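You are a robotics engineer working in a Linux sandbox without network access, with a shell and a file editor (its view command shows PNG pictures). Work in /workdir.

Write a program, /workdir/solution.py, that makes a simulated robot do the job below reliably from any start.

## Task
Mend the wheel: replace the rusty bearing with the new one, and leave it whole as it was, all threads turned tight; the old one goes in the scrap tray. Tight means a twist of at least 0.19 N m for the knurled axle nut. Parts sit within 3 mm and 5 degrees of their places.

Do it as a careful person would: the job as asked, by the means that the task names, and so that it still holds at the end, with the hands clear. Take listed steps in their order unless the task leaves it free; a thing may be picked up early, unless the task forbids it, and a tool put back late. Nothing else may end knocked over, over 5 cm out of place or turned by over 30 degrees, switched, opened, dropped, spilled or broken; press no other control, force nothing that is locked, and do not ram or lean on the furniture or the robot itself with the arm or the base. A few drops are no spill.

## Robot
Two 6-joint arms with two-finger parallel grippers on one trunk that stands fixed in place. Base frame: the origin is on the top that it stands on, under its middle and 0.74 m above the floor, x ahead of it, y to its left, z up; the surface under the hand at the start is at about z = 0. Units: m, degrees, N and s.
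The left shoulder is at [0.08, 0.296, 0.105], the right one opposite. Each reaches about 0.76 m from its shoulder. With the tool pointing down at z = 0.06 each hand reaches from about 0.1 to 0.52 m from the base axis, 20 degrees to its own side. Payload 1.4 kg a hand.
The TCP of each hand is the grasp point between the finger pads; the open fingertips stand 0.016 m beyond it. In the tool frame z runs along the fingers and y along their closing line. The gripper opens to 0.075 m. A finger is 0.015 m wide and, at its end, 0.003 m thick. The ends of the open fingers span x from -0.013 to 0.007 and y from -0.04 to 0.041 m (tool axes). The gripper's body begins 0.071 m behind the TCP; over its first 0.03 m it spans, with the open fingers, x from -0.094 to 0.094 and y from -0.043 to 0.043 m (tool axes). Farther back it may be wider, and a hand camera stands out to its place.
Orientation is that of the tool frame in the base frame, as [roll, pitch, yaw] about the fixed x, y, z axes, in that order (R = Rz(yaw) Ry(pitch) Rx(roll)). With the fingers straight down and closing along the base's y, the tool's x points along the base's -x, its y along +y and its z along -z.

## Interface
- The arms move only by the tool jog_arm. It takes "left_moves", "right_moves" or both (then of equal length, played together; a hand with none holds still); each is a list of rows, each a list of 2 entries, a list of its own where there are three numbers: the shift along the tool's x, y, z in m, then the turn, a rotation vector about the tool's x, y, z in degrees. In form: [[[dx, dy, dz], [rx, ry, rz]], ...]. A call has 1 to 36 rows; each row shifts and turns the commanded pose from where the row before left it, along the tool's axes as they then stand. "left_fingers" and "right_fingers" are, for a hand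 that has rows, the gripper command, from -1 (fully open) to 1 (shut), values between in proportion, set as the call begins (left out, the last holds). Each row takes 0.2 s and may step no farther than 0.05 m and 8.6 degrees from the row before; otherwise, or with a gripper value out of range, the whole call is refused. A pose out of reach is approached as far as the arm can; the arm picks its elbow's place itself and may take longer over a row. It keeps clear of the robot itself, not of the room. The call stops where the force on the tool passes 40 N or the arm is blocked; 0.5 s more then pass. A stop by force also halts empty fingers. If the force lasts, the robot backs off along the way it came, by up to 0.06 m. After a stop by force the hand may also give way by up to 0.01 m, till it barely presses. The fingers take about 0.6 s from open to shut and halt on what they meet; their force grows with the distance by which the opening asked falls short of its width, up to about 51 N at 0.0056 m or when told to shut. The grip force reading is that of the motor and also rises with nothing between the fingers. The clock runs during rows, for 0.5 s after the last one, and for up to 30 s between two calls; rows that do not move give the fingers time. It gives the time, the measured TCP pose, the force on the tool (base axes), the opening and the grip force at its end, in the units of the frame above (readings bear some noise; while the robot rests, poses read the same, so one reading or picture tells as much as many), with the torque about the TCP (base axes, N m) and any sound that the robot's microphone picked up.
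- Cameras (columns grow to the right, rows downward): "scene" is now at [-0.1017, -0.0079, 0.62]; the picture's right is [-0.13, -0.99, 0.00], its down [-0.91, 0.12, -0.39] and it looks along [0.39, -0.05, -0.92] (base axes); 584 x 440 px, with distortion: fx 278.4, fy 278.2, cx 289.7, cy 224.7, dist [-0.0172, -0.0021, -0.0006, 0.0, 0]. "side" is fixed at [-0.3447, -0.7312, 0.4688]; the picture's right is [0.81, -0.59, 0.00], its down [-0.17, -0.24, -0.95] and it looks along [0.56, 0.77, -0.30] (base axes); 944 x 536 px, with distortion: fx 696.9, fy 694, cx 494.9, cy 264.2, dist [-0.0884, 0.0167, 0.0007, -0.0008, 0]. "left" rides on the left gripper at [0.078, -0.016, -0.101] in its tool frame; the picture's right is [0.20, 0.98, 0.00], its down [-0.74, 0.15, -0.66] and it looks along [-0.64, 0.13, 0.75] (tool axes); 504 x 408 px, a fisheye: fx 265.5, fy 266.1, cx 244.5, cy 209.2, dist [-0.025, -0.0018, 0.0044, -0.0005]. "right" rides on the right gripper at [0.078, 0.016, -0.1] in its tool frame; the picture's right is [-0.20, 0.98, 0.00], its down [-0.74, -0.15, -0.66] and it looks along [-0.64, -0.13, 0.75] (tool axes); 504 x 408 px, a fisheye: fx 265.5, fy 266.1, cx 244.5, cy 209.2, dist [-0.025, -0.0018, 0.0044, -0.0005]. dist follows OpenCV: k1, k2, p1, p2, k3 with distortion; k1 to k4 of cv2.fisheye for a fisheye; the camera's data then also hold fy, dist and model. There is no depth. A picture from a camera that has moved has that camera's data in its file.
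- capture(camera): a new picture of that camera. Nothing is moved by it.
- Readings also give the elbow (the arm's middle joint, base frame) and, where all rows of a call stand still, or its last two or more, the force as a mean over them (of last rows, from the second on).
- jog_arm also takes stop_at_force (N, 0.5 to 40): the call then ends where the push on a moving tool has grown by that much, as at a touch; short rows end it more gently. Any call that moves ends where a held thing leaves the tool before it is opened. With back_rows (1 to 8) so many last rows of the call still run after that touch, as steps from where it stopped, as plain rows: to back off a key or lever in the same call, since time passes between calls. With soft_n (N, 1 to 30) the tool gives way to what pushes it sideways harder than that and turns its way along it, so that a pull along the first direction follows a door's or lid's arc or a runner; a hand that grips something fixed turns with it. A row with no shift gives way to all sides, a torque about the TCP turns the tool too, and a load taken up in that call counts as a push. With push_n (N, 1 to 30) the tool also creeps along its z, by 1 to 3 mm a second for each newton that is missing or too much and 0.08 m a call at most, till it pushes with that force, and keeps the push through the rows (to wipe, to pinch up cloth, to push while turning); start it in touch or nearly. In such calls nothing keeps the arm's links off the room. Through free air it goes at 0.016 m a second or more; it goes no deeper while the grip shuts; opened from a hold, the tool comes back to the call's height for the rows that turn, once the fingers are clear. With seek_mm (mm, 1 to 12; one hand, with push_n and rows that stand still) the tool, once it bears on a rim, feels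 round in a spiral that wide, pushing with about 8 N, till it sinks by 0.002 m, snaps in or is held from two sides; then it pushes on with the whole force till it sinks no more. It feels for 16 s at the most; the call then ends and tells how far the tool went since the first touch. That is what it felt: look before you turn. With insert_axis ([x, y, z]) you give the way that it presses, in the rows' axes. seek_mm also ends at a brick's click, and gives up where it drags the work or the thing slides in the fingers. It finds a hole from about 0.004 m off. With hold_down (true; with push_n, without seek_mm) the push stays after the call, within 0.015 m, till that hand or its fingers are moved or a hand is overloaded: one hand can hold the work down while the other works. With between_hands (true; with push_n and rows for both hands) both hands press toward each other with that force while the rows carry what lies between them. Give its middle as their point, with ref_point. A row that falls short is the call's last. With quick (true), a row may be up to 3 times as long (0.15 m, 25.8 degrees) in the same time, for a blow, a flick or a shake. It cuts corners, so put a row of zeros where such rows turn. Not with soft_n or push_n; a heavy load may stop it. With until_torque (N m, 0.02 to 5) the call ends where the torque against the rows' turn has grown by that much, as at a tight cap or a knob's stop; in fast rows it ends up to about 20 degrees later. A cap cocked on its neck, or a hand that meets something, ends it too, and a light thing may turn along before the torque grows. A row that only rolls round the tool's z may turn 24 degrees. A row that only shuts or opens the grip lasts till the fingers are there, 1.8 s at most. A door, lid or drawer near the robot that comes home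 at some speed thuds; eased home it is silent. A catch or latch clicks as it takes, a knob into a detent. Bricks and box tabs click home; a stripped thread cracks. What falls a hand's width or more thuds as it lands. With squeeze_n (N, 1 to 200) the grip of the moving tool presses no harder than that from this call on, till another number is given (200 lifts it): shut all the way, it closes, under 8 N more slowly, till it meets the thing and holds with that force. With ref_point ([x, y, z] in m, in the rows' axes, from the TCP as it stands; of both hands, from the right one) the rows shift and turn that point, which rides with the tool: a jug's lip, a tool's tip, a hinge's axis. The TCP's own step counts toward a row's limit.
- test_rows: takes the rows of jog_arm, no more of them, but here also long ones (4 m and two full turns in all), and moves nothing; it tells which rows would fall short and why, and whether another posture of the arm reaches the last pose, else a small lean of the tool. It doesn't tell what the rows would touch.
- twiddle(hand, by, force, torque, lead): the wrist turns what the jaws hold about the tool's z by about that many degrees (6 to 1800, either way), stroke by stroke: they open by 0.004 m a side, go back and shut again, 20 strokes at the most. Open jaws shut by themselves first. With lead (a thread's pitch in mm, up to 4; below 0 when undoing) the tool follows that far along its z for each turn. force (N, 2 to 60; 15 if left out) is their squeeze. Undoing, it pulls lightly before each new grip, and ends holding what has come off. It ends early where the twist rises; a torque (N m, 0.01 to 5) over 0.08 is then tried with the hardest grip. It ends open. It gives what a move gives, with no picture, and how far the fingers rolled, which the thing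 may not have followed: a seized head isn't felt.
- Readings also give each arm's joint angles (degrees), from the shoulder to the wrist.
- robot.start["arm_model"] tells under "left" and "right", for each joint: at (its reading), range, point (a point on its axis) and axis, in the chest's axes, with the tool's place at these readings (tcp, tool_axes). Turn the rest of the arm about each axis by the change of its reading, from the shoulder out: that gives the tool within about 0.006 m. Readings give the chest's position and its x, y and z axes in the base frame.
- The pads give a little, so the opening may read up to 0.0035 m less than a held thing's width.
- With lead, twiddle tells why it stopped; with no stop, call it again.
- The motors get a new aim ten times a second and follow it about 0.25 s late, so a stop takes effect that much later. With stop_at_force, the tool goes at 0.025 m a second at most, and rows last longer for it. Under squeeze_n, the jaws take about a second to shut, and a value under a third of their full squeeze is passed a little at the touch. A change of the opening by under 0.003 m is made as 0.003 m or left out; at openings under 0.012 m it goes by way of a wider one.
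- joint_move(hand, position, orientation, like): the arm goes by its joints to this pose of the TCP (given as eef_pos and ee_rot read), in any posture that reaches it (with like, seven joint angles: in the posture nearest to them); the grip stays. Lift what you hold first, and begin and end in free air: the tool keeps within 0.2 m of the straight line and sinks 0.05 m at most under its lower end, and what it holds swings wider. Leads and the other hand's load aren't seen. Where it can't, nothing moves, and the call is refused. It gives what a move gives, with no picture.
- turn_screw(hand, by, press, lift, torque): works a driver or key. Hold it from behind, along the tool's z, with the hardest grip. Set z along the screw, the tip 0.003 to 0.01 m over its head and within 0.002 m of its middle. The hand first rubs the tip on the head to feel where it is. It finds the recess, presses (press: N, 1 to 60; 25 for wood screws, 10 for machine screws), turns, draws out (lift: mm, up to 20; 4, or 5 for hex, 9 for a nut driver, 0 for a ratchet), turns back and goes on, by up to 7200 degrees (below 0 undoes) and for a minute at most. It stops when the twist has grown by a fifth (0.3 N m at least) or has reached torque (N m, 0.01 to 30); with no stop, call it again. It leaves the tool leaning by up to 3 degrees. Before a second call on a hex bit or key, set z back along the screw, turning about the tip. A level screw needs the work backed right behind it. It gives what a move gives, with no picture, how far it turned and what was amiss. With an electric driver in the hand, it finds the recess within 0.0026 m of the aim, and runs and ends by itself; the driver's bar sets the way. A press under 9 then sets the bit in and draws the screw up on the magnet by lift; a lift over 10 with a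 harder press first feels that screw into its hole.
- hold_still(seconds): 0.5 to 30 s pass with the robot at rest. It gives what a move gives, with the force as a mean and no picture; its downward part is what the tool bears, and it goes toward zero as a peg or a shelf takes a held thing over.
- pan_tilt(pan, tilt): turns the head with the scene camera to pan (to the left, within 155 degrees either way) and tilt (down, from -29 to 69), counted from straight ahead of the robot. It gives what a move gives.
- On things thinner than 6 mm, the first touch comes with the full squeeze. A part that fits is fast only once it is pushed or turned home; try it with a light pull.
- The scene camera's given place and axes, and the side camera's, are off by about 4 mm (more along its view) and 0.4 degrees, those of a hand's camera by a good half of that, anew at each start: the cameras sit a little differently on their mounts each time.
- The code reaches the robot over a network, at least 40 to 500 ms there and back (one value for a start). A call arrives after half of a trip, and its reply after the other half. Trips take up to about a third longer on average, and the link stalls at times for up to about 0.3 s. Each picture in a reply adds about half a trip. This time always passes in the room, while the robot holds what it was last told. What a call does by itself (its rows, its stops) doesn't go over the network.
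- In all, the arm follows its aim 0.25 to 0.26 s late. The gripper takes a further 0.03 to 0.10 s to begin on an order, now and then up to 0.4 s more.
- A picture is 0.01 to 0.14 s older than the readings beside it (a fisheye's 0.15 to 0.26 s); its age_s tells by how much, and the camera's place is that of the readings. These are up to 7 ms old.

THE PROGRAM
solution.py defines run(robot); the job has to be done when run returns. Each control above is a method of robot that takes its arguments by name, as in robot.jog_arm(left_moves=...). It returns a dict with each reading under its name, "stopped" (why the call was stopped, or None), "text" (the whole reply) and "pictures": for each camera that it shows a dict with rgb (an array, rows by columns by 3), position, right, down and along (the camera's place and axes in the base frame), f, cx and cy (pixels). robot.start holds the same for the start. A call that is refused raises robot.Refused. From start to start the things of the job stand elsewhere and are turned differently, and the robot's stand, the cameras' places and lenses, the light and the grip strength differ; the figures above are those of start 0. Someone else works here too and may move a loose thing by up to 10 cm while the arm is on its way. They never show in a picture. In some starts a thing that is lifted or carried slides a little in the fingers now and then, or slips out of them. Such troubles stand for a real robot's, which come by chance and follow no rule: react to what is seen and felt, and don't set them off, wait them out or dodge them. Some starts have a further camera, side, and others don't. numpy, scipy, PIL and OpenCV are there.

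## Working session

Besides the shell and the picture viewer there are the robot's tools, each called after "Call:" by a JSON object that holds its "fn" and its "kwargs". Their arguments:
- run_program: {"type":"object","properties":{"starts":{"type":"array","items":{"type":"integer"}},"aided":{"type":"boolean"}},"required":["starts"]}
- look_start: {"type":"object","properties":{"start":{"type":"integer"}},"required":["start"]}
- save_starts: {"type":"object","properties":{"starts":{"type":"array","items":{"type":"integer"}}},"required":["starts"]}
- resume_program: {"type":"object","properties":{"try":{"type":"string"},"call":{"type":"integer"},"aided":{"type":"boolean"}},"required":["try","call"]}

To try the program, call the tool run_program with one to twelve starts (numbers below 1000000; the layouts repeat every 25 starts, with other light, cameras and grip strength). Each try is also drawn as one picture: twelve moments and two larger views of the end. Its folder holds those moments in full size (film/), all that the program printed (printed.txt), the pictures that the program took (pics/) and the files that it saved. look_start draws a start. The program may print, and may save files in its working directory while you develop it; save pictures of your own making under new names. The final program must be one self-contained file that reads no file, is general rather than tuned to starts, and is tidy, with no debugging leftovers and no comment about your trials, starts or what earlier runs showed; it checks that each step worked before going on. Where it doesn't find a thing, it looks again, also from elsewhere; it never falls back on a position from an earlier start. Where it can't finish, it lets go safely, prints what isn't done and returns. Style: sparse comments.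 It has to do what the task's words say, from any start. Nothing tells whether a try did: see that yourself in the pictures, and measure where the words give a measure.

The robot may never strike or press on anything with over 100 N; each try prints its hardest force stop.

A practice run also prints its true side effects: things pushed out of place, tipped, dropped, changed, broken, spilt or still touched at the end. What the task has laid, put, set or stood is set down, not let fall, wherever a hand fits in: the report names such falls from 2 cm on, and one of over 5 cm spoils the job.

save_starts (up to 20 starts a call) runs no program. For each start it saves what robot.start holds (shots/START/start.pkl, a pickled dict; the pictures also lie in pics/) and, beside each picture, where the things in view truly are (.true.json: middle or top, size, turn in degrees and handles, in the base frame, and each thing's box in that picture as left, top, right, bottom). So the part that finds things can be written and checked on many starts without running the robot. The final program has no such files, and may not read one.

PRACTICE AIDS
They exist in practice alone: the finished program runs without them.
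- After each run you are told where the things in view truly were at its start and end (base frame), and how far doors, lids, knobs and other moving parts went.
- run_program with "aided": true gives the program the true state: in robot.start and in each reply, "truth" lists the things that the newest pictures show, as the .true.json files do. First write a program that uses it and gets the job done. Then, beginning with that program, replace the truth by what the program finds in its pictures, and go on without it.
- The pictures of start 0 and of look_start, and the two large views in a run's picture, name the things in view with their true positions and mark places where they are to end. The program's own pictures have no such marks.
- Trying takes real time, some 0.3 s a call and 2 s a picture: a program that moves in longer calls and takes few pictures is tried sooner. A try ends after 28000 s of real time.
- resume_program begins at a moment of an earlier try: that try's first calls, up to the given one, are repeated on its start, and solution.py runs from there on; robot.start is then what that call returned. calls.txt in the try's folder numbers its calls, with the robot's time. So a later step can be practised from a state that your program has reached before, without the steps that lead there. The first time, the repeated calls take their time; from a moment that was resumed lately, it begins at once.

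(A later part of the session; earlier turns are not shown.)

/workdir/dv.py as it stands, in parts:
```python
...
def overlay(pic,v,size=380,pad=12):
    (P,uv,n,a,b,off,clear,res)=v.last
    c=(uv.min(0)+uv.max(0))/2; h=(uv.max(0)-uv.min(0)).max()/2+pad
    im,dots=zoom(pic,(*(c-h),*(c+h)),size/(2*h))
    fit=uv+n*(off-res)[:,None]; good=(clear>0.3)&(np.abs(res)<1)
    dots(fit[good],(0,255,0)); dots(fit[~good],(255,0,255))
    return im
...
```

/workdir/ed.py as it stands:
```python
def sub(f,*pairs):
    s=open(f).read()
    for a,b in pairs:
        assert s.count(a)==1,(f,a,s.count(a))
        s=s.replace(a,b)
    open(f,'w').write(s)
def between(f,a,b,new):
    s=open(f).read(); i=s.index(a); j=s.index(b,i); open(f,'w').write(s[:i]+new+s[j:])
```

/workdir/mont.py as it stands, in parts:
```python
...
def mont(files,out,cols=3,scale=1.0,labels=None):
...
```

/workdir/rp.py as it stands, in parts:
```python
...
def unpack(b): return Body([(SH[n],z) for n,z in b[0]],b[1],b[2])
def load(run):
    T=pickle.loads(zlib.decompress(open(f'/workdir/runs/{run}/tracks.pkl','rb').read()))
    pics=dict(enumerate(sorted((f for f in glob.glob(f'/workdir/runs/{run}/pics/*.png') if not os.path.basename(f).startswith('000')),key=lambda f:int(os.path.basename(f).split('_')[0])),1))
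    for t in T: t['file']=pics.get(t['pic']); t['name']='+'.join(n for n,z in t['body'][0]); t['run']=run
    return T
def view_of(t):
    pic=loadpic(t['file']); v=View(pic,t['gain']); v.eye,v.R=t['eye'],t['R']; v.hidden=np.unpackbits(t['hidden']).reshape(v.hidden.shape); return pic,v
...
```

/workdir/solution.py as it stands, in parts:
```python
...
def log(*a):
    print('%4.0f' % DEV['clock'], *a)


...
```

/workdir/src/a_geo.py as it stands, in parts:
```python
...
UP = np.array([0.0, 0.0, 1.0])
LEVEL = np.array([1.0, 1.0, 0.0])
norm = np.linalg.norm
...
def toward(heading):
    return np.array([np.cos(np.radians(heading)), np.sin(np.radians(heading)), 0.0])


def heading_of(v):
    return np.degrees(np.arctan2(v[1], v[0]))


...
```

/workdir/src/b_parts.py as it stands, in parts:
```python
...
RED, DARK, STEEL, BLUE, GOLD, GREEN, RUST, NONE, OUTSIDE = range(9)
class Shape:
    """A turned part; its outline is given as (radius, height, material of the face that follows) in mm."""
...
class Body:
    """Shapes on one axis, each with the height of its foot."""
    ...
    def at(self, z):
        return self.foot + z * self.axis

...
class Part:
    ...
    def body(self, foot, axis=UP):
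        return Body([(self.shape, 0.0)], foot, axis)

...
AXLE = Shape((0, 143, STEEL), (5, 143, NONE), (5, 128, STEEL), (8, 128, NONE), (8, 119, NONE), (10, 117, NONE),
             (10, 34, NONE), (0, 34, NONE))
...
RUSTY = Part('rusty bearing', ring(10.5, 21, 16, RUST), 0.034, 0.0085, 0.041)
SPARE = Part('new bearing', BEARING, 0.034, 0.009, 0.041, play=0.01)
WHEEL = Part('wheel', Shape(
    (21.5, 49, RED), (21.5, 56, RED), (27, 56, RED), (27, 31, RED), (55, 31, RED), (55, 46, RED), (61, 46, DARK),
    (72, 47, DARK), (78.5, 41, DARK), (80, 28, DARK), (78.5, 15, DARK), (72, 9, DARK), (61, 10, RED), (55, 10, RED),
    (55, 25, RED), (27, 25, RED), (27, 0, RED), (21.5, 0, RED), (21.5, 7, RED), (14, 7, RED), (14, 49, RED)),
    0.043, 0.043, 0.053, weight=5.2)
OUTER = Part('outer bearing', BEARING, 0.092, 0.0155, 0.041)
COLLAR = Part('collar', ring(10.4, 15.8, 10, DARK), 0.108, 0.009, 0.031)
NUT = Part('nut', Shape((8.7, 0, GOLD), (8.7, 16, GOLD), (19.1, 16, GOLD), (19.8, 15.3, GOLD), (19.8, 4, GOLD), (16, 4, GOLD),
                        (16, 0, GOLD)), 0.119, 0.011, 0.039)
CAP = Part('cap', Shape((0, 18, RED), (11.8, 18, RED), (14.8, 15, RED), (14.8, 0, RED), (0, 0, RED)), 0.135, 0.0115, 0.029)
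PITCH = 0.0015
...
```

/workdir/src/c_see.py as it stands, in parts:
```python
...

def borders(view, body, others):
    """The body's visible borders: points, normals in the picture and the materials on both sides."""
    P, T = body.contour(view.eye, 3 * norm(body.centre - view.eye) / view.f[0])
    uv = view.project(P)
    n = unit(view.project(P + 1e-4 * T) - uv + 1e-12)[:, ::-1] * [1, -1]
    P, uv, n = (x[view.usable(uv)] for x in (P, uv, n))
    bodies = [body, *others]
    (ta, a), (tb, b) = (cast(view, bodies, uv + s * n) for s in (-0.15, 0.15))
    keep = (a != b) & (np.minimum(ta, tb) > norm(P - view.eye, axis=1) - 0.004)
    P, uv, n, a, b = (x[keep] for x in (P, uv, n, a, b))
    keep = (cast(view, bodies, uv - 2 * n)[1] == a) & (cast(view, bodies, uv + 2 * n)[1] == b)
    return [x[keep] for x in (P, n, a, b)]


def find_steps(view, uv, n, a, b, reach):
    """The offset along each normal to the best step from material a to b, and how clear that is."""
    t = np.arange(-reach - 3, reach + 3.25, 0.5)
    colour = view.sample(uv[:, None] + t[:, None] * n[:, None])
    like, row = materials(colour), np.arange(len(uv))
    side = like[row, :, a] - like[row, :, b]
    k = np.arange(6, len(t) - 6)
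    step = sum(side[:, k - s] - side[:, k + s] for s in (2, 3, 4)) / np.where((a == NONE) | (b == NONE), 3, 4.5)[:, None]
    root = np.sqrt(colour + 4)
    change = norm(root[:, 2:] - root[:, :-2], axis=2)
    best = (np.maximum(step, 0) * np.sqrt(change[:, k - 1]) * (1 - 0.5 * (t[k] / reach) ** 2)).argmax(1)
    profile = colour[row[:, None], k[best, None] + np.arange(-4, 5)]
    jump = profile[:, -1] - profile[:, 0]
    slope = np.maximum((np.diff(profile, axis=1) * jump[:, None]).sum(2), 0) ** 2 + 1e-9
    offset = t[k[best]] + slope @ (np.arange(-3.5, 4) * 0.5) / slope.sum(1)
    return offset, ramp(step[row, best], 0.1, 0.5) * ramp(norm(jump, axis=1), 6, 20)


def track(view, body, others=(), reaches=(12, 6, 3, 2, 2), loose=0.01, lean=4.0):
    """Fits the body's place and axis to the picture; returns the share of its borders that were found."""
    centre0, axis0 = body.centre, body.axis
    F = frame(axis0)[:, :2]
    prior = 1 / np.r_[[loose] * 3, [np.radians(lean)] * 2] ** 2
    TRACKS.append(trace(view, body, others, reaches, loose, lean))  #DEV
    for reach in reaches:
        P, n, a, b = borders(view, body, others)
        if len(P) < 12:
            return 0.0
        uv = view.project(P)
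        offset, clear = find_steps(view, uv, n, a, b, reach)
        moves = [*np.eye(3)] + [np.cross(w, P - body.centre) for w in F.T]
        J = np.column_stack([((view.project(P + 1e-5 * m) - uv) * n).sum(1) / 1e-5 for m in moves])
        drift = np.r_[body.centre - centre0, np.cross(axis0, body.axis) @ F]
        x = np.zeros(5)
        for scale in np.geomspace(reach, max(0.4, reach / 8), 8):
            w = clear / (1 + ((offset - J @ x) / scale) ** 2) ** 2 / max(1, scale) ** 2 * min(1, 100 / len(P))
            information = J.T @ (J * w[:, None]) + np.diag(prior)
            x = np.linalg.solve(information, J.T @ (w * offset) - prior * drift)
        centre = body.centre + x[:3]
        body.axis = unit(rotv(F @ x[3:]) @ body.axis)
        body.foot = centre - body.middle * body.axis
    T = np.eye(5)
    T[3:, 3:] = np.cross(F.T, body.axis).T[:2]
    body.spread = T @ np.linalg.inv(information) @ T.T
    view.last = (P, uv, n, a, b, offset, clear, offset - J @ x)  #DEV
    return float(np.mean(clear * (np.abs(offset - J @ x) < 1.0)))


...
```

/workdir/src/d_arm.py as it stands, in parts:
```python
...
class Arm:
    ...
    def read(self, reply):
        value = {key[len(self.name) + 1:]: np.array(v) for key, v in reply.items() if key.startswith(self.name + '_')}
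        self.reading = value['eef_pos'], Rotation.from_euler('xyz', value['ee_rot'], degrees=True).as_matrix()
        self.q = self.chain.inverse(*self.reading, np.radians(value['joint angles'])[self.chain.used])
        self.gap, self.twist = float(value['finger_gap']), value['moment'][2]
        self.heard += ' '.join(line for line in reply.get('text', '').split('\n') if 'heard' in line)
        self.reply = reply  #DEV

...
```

View /workdir/m.png

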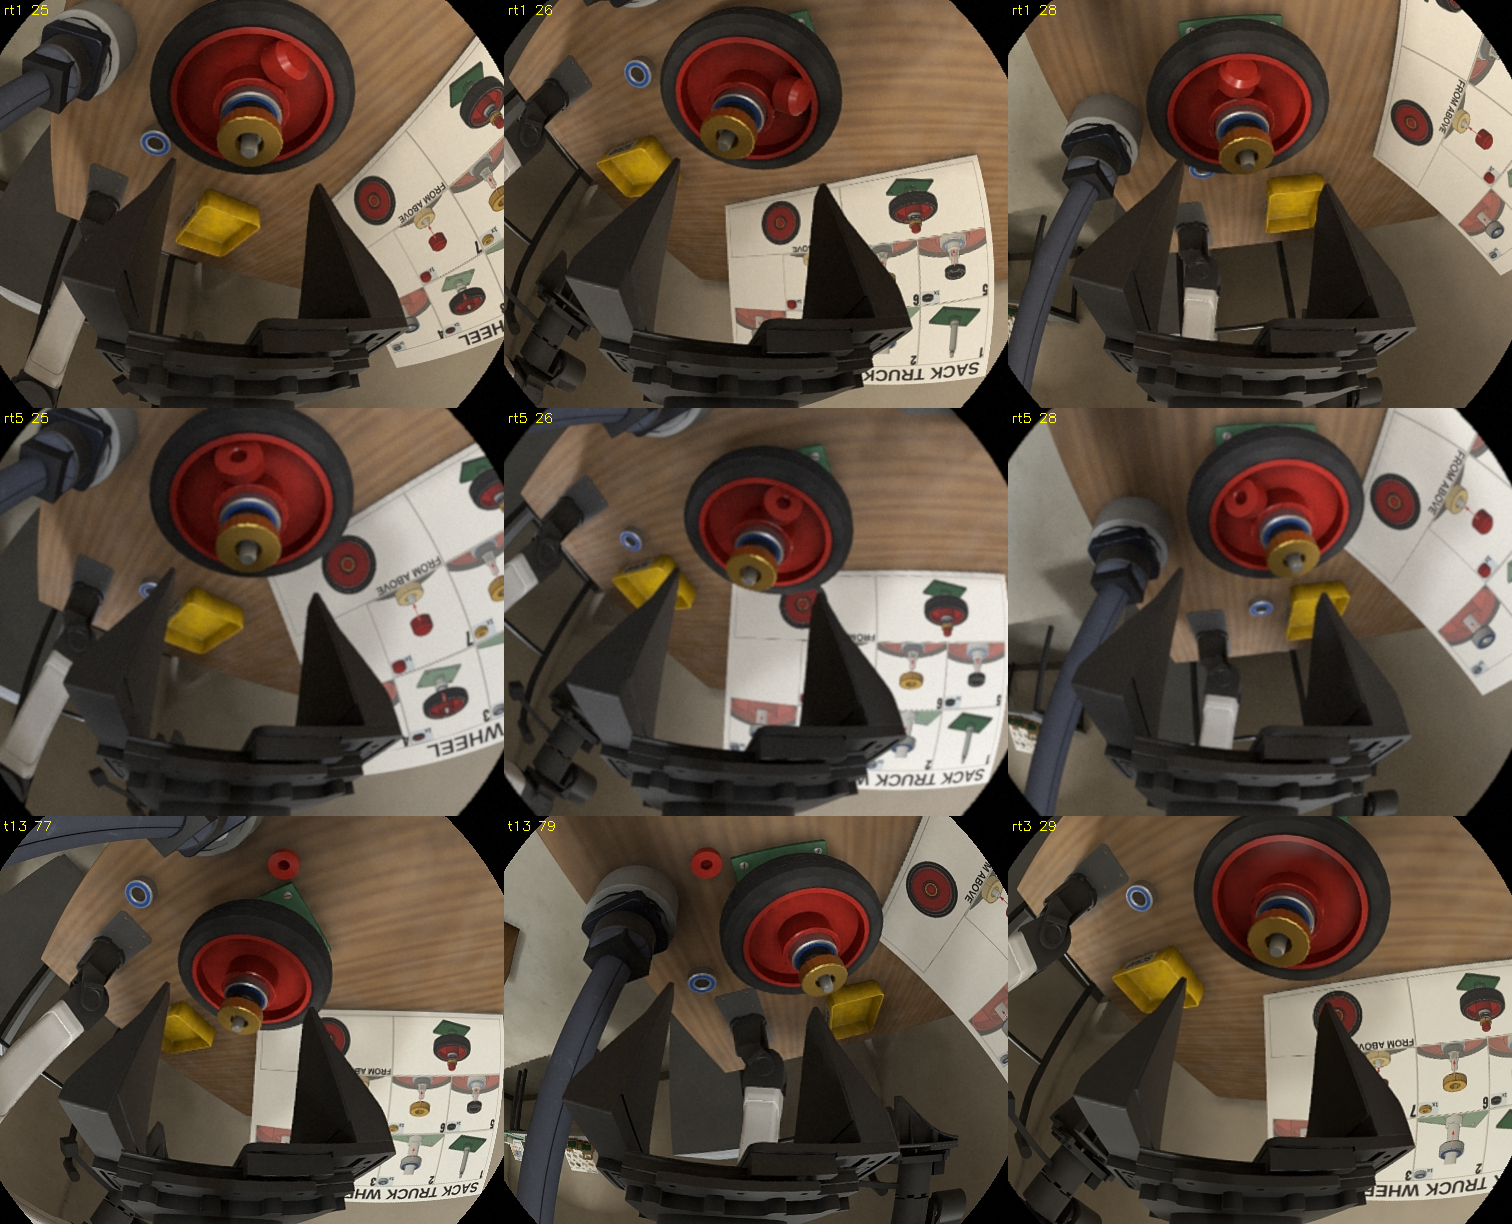

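```bash
cd /workdir && python3 - <<'E'
from ed import sub, between
C='src/c_see.py'
sub(C,
('''def borders(view, body, others):
    """The body's visible borders: points, normals in the picture and the materials on both sides."""''',
'''def borders(view, body, others, creases):
    """The body's visible borders: points, normals in the picture and the materials on both sides.
    Creases are the edges that have the same material on both sides."""'''),
("""    keep = (a != b) & (np.minimum(ta, tb) > norm(P - view.eye, axis=1) - 0.004)
""","""    depth = norm(P - view.eye, axis=1) - np.minimum(ta, tb)
    keep = np.where(a != b, depth < 0.004, creases & (depth < 0.001))
"""),
("""    step = sum(side[:, k - s] - side[:, k + s] for s in (2, 3, 4)) / np.where((a == NONE) | (b == NONE), 3, 4.5)[:, None]
""","""    step, shading = (sum(x[:, k - s] - x[:, k + s] for s in (2, 3, 4)) for x in (side, np.log(colour.max(-1) + 10)))
    step = step / np.where((a == NONE) | (b == NONE), 3, 4.5)[:, None]
    step[a == b] = (0.7 * np.abs(shading) * np.maximum(like[row, :, a][:, k], (a == NONE)[:, None]))[a == b].clip(0, 0.7)
"""),
("def track(view, body, others=(), reaches=(12, 6, 3, 2, 2), loose=0.01, lean=4.0):","def track(view, body, others=(), reaches=(12, 6, 3, 2, 2), loose=0.01, lean=4.0, creases=False):"),
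("borders(view, body, others)\n        if","borders(view, body, others, creases)\n        if"),
)
sub('src/b_parts.py',("Shape((0, 18, RED), (11.8, 18, RED), (14.8, 15, RED), (14.8, 0, RED), (0, 0, RED)), 0.135, 0.0115, 0.029)",
"Shape((0, 18, RED), (11.8, 18, RED), (14.8, 15, RED), (14.8, 0, RED), (5, 0, RED), (5, 10, RED), (0, 10, RED)),\n           0.135, 0.0115, 0.029)"))
E
cat > t_lie.py <<'E'
exec(open('/workdir/rp.py').read().split("if __name__")[0])
PARTS={p.name:p for p in (RUSTY,SPARE,WHEEL,OUTER,COLLAR,NUT,CAP)}
TN={'cap':'hub cap','nut':'knurled','collar':'spacer','outer bearing':'bearing'}
def case(run,n,name):
    ts=[t for t in load(run) if t['pic']==n]; t=ts[-1]
    pic,v=view_of(t); part=PARTS[name]
    T=[x for x in t['truth'] if x['name'].startswith(TN[name]) and 'centre' in x]
    others=[unpack(o) for o in t['others']][:1]
    return pic,v,part,T,others
if __name__=='__main__':
    import time
    ims=[];labs=[]
    for a in sys.argv[1:]:
        run,name,ns=a.split(':')
        for n in ns.split(','):
            pic,v,part,T,others=case(run,int(n),name); c=np.array(T[0]['centre']); t0=time.time()
            fits=[]
            leaning = [np.cos(l) * UP + np.sin(l) * toward(a) for l in np.radians([35, 65, 95, 130]) for a in range(0, 360, 40)]
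            for axis in [UP,-UP]+leaning:
                b=part.body(c-part.shape.height/2*axis,axis)
                q=track(v,b,others,reaches=(16,8,4,3,2,2),loose=0.02,lean=20,creases=True)
                if q>0: fits.append((q,len(v.last[0]),b,v.last))
            fits.sort(key=lambda f:-f[0]); out=[]
            for f in fits:
                if all(f[2].axis@g[2].axis<0.96 for g in out): out.append(f)
            print(run[-4:],n,name,'true',c*1000,T[0]['tilt'],'%.1fs'%(time.time()-t0))
            for q,N,b,last in out[:3]: print('     q %.2f n %d lean %.0f to %.0f'%(q,N,b.lean,heading_of(b.axis)),(b.at(part.shape.height/2)-c)*1000)
            if out: v.last=out[0][3]; ims.append(overlay(pic,v,250)); labs.append('%s %s q%.2f'%(run[-2:],n,out[0][0]))
    mont(ims[:24],'m.png',6,1,labs)
E
grep -n "peer\|fit nut\|fit cap" runs/032_start13/log.txt | tail -22 | cut -c1-110; python3 t_lie.py 032_start1:cap:26,28 032_start5:cap:26,28 032_start13:cap:77,79,33,49,59,68 031_start29:nut:55
```

```text
92: 149   fit cap q=0.99 [0.5 0.1 0.9] [ 0.4 -0.5] pic 35
99: 176   fit cap q=1.00 [ 0.9  1.2 -2.4] [0.5 0.3] pic 40
104: 184   fit cap q=0.98 [-0.8 -0.7 -0.2] [-0.   0.5] pic 41
105: 186   fit cap q=1.00 [ 0.5 -1.8  0.5] [ 0.4 -0.4] pic 42
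126: 215   peer [157.6  42.3 159.9] 12 TRUE [156  75   6] t90 y5
178: 232   fit cap tipped q=0.98 [-1.4  0.1  2.1] [0.6 0. ] pic 51
179: 234   fit cap tipped q=0.92 [-0.5  0.3 -0. ] [0.6 0.1] pic 52
187: 258   peer [313.6 392.4   0. ] 12 TRUE [317 399   6] t90 y110
236: 271   fit cap tipped q=0.96 [-2.9 -0.6  1.3] [ 0.1 -0.3] pic 60
237: 273   fit cap tipped q=1.00 [-0.  -0.8  1.4] [-0.2  0.6] pic 61
245: 297   peer [313.6 392.4   0. ] 12 TRUE [317 390   0] t0 y97
259: 302   fit cap q=0.99 [ 0.1 -0.2  0.8] [-0.4 -0.2] pic 69
263: 310   fit cap q=0.98 [ 0.4  0.7 -1. ] [0.2 0.2] pic 70
264: 312   fit cap q=1.00 [-0.1 -0.1  0.3] [ 0.4 -0.3] pic 71
284: 340   peer [103.9  17.1 157.5] 12 TRUE [92 21  0] t180 y96
298: 346   fit cap q=1.00 [-0.5 -0.8  6.5] [-0.2 -0. ] pic 80
383: 690   peer [312.9  98.5 126.2] 0 TRUE [200  58   0] t180 y-117
386: 704   peer [ 226.9 -257.5    0. ] 12 TRUE [200  58   0] t180 y-117
406: 734   fit nut tipped q=0.06 [-0.8 -4.6 -1.3] [-0.1 -1.6] pic 123
408: 739   peer [ 232.9 -403.4    5. ] 12 TRUE [200  58   0] t180 y-117
424: 756   peer [ 226.9 -257.4    0. ] 12 TRUE [200  58   0] t180 y-117
439: 769   peer [ 312.9 -381.4    0. ] 12 TRUE [200  58   0] t180 y-117
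art1 26 cap true [165.  94.  91.] 64 1.2s
     q 0.64 n 64 lean 120 to -100 [-2.9 -3.1  2.6]
     q 0.63 n 66 lean 63 to 81 [ 0.1 -2.6  0.3]
     q 0.57 n 47 lean 89 to 52 [ 1.9  3.8 -5.2]
art1 28 cap true [165.  94.  91.] 64 1.2s
     q 0.52 n 75 lean 119 to -100 [-5.5 -1.5  8.9]
     q 0.52 n 91 lean 61 to 80 [-5.3  2.3 12.1]
     q 0.48 n 91 lean 13 to -167 [-3.   6.9  9.9]
art5 26 cap true [136.  77.  89.] 125 1.2s
     q 0.75 n 57 lean 141 to -35 [-4.1  2.   3. ]
     q 0.73 n 60 lean 172 to -20 [-9.1  6.2  5.4]
     q 0.52 n 55 lean 107 to -44 [-5.3  3.4  1.8]
art5 28 cap true [136.  77.  89.] 125 1.2s
     q 0.61 n 59 lean 139 to -77 [-5.4 -2.5  2.7]
     q 0.56 n 55 lean 122 to 112 [ 1.8 16.3 14.6]
     q 0.54 n 53 lean 71 to 17 [-5.2 -4.5 -3.9]
rt13 77 cap true [92. 21.  9.] 180 1.2s
     q 0.91 n 61 lean 176 to -56 [-1.8  1.2  6.3]
     q 0.67 n 64 lean 61 to 111 [-1.4  2.2  6.6]
     q 0.66 n 65 lean 16 to -80 [-0.3 -0.5  4.7]
rt13 79 cap true [92. 21.  9.] 180 1.2s
     q 0.92 n 61 lean 177 to -90 [-0.1  0.6  6. ]
     q 0.71 n 58 lean 3 to 89 [-0.1  0.7  9. ]
     q 0.69 n 65 lean 14 to -112 [-0.7 -1.   6.4]
rt13 33 cap true [222.  40.   9.] 0 0.6s
     q 0.77 n 67 lean 2 to 61 [-2.6  4.8  1.3]
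     q 0.67 n 66 lean 178 to -87 [-2.7  4.8 -1.5]
     q 0.66 n 70 lean 30 to 109 [-2.7  6.8  6.7]Traceback (most recent call last):
  File "/workdir/t_lie.py", line 16, in <module>
    pic,v,part,T,others=case(run,int(n),name); c=np.array(T[0]['centre']); t0=time.time()
                        ~~~~^^^^^^^^^^^^^^^^^
  File "/workdir/t_lie.py", line 5, in case
    ts=[t for t in load(run) if t['pic']==n]; t=ts[-1]
                                                ~~^^^^
IndexError: list index out of range
```

View /workdir/m.png

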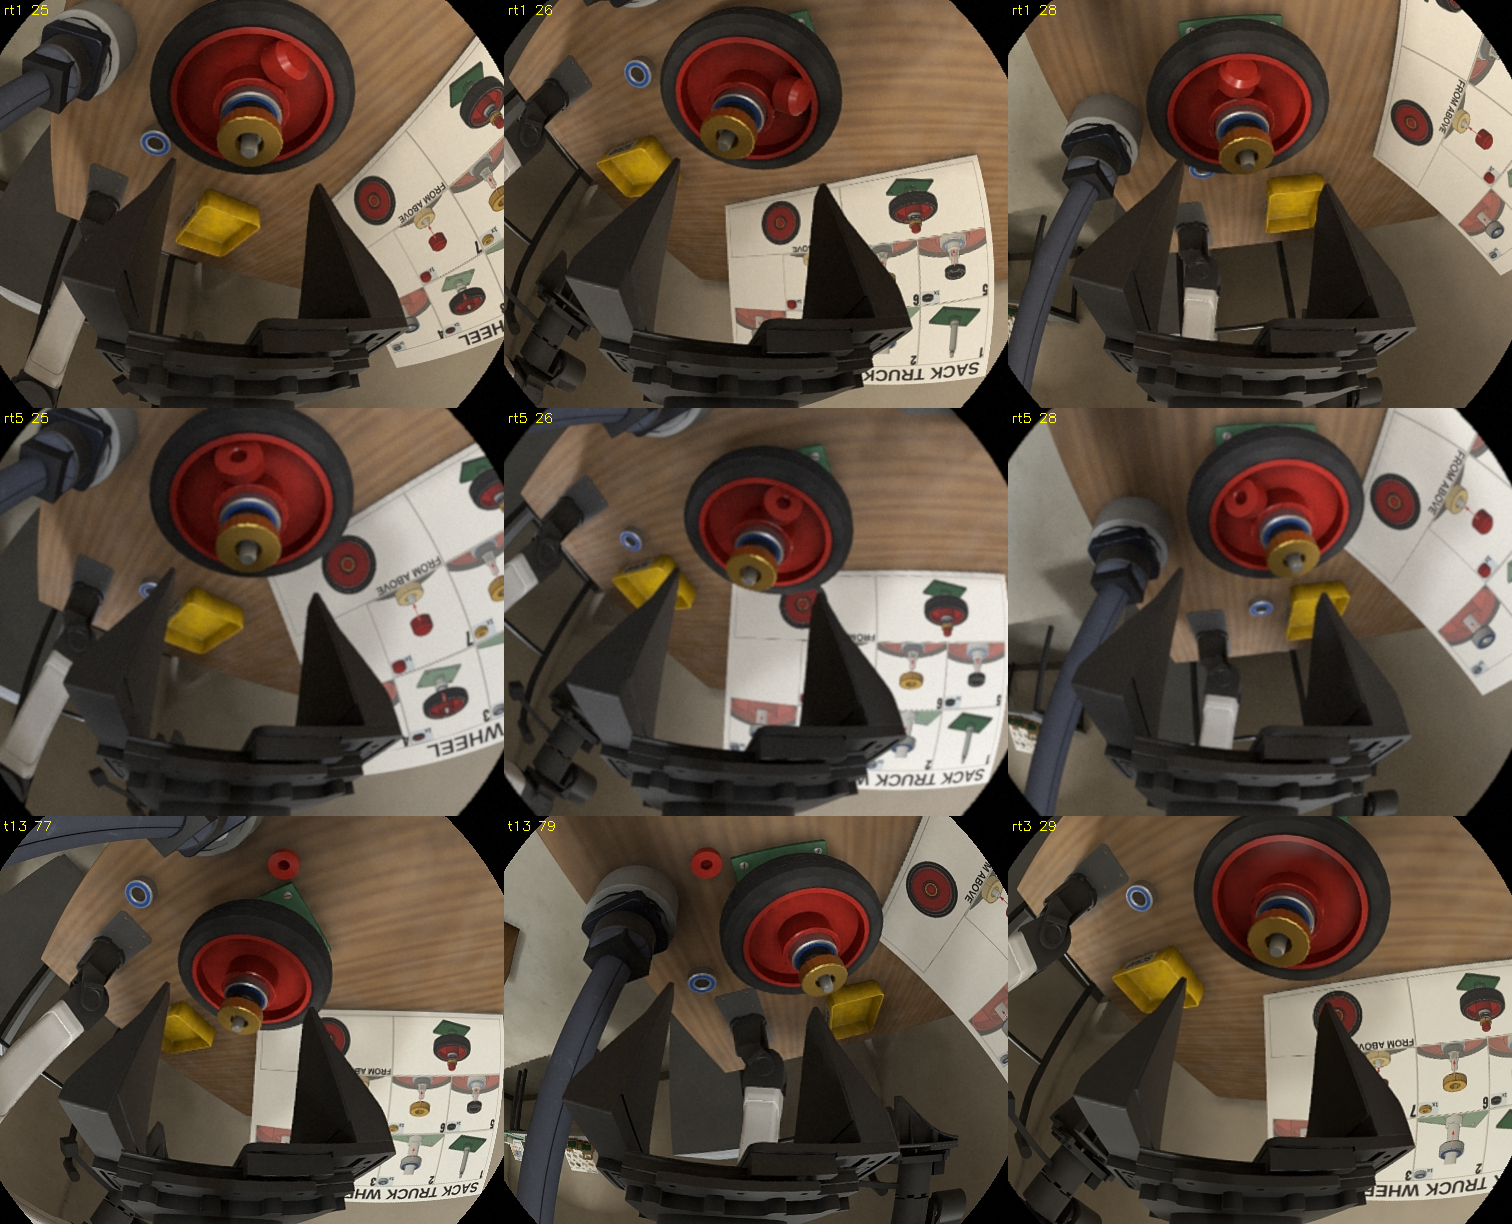

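```bash
cd /workdir && cat > t_dish.py <<'E'
exec(open('/workdir/t_lie.py').read().split("if __name__=='__main__':\n    import time")[0])
import time
ims=[];labs=[]
for a in sys.argv[1:]:
    run,name,ns=a.split(':'); TT=load(run)
    for n in map(int,ns.split(',')):
        ts=[t for t in TT if t['pic']==n]
        if not ts: continue
        t=ts[-1]; pic,v=view_of(t); part=PARTS[name]; t0=time.time()
        T=[x for x in t['truth'] if x['name'].startswith(TN[name])]
        W=np.array([x for x in t['truth'] if x['name'].startswith('sack')][0]['centre'])*LEVEL
        base=Body([(AXLE,0)]+[(p.shape,p.seat) for p in (RUSTY,WHEEL,OUTER,COLLAR,NUT)],W); qb=track(v,base,lean=6)
        res=[]
        for phi in range(0,360,15):
            best=(0,)
            for lean in (-120,-90,-60,60,90,120):
                axis=np.cos(np.radians(lean))*UP+np.sin(np.radians(lean))*toward(phi)
                b=part.body(base.at(0.09)+0.041*toward(phi)-part.shape.height/2*axis,axis)
                q=track(v,b,[base],reaches=(8,4,2,2),loose=0.002,lean=8,creases=True)
                if q>0:
                    q*=min(1,len(v.last[0])/50)
                    if q>best[0]: best=(q,b,v.last)
            res.append(best)
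        i=int(np.argmax([r[0] for r in res])); b=res[i][1]; c=b.at(part.shape.height/2)-base.foot
        print(run[-4:],n,'qb %.2f'%qb,'true',(np.array(T[0]['centre'])-W)*1000 if T else None,'found',c*1000,'lean %.0f'%b.lean,' '.join('%d'%(r[0]*100) for r in res),'%.1fs'%(time.time()-t0))
E
python3 t_dish.py 032_start1:cap:25,26,28,30,31,33,34 032_start5:cap:25,26,28,30,32,34,35 032_start13:cap:25,26,47,48,77,79 032_start3:cap:25,29 032_start7:cap:33,34
```

```text
art1 25 qb 0.75 true [ 0. 44. 91.] found [-2.1 41.1 88.7] lean 119 36 33 28 25 31 44 66 31 32 30 29 22 30 25 18 34 34 28 24 0 0 0 16 26 2.9s
art1 26 qb 0.73 true [ 0. 44. 91.] found [-2.3 42.5 88.4] lean 118 25 30 32 29 25 29 67 23 34 49 44 33 31 28 23 26 26 32 28 18 0 0 0 14 2.8s
art1 28 qb 0.75 true [ 0. 44. 91.] found [-2.1 41.9 89.8] lean 118 24 25 31 28 27 32 48 24 37 30 21 26 25 30 31 31 13 0 0 0 0 18 31 33 2.8s
art1 30 qb 0.74 true [ 0. 44. 91.] found [-1.9 41.1 88.8] lean 119 36 32 30 26 28 21 73 25 32 32 15 19 29 25 33 26 34 32 19 0 0 0 17 27 2.9s
art1 31 qb 0.74 true [ 0. 44. 91.] found [-3.6 43.3 89. ] lean 120 36 32 22 24 29 30 48 22 22 20 12 0 0 0 8 18 32 34 35 36 36 36 34 36 2.6s
art1 33 qb 0.73 true [ 0. 44. 91.] found [-2.5 44.8 89.7] lean 62 26 24 31 23 20 37 63 22 22 30 24 23 30 34 34 20 0 0 0 22 25 34 34 29 2.8s
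art1 34 qb 0.76 true [ 0. 44. 91.] found [40.4 -9.4 89.9] lean 112 23 22 23 19 12 16 20 14 12 6 14 22 25 22 31 40 40 38 10 0 19 40 40 42 2.8s
art5 25 qb 0.80 true [-29.  27.  89.] found [-27.3  29.5  91.1] lean 125 35 28 27 24 28 30 31 30 31 65 30 22 30 23 28 24 36 25 17 0 0 0 15 25 2.9s
art5 26 qb 0.84 true [-29.  27.  89.] found [-28.2  31.1  90.9] lean 126 19 30 30 27 28 28 25 29 27 77 27 30 30 28 23 28 24 29 25 13 0 0 0 7 2.8s
art5 28 qb 0.84 true [-29.  27.  89.] found [-27.3  30.5  90. ] lean 121 32 22 28 25 31 36 41 42 41 65 29 25 26 34 30 30 20 8 0 0 0 12 24 30 2.8s
art5 30 qb 0.85 true [-29.  27.  89.] found [20.  38.3 90.7] lean 92 27 28 32 32 39 28 5 0 0 0 0 0 0 0 0 0 0 0 19 34 29 24 26 25 1.9s
art5 32 qb 0.68 true [-29.  27.  89.] found [-27.8  29.9  88.7] lean 123 16 25 34 40 42 32 25 26 34 67 32 27 30 19 0 0 0 8 24 38 35 17 14 27 2.9s
art5 34 qb 0.77 true [-29.  27.  89.] found [-27.7  29.   90.7] lean 123 35 32 25 24 28 30 31 24 40 66 32 21 29 25 25 27 34 23 15 0 0 0 17 25 3.0s
art5 35 qb 0.71 true [-29.  27.  89.] found [-27.4  30.   90.7] lean 123 34 37 36 34 26 32 31 31 41 65 28 27 17 18 28 26 24 29 35 36 34 36 34 34 3.4s
rt13 25 qb 0.73 true [57. 90.  9.] found [-11.5  42.5  89.5] lean 61 35 25 26 23 31 26 34 36 29 28 24 30 24 24 33 34 36 22 12 0 0 0 20 34 3.1s
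rt13 26 qb 0.73 true [57. 90.  9.] found [40.3 11.6 89.9] lean 114 32 35 28 24 28 17 23 27 30 26 33 29 19 24 24 24 34 32 22 0 0 0 0 21 2.9s
rt13 47 qb 0.72 true [ -9. 125.  15.] found [42.1  0.2 89.7] lean 116 37 30 24 23 33 27 33 29 31 35 24 31 23 22 32 34 36 33 8 0 0 0 20 35 3.0s
rt13 48 qb 0.77 true [ -9. 125.  15.] found [ 1.2 42.7 88.4] lean 54 30 32 26 24 22 29 46 33 29 23 45 40 20 25 19 27 32 24 10 0 0 0 0 10 2.9s
rt13 77 qb 0.87 true [-73.  71.   9.] found [39.7 11.8 88.8] lean 49 21 33 27 20 25 25 22 22 19 32 31 31 29 24 25 23 27 26 18 6 0 0 0 9 2.8s
rt13 79 qb 0.79 true [-73.  71.   9.] found [12.2 44.6 88.3] lean 130 24 27 22 30 32 41 33 21 33 38 30 23 21 26 25 24 24 8 0 0 0 10 25 31 2.9s
art3 25 qb 0.73 true [73. 11.  9.] found [-21.  -35.4  89.5] lean 117 35 24 23 28 27 22 29 26 26 28 28 32 27 24 22 35 35 24 13 0 0 0 16 26 3.1s
art3 29 qb 0.71 true [73. 11.  9.] found [42.6  1.5 91.8] lean 61 36 32 35 25 31 24 31 20 25 28 22 28 24 13 23 23 24 32 35 26 10 0 0 0 3.1s
art7 33 qb 0.72 true [-122.  764.   15.] found [-21.4 -36.   89.6] lean 115 36 36 25 27 23 19 30 24 27 24 24 26 15 24 24 30 37 29 20 0 0 0 11 22 3.1s
art7 34 qb 0.73 true [-122.  764.   15.] found [ -0. -41.  90.] lean 114 24 34 34 34 26 26 29 32 22 18 25 22 26 19 26 23 24 34 34 34 24 0 0 0 3.1s
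```

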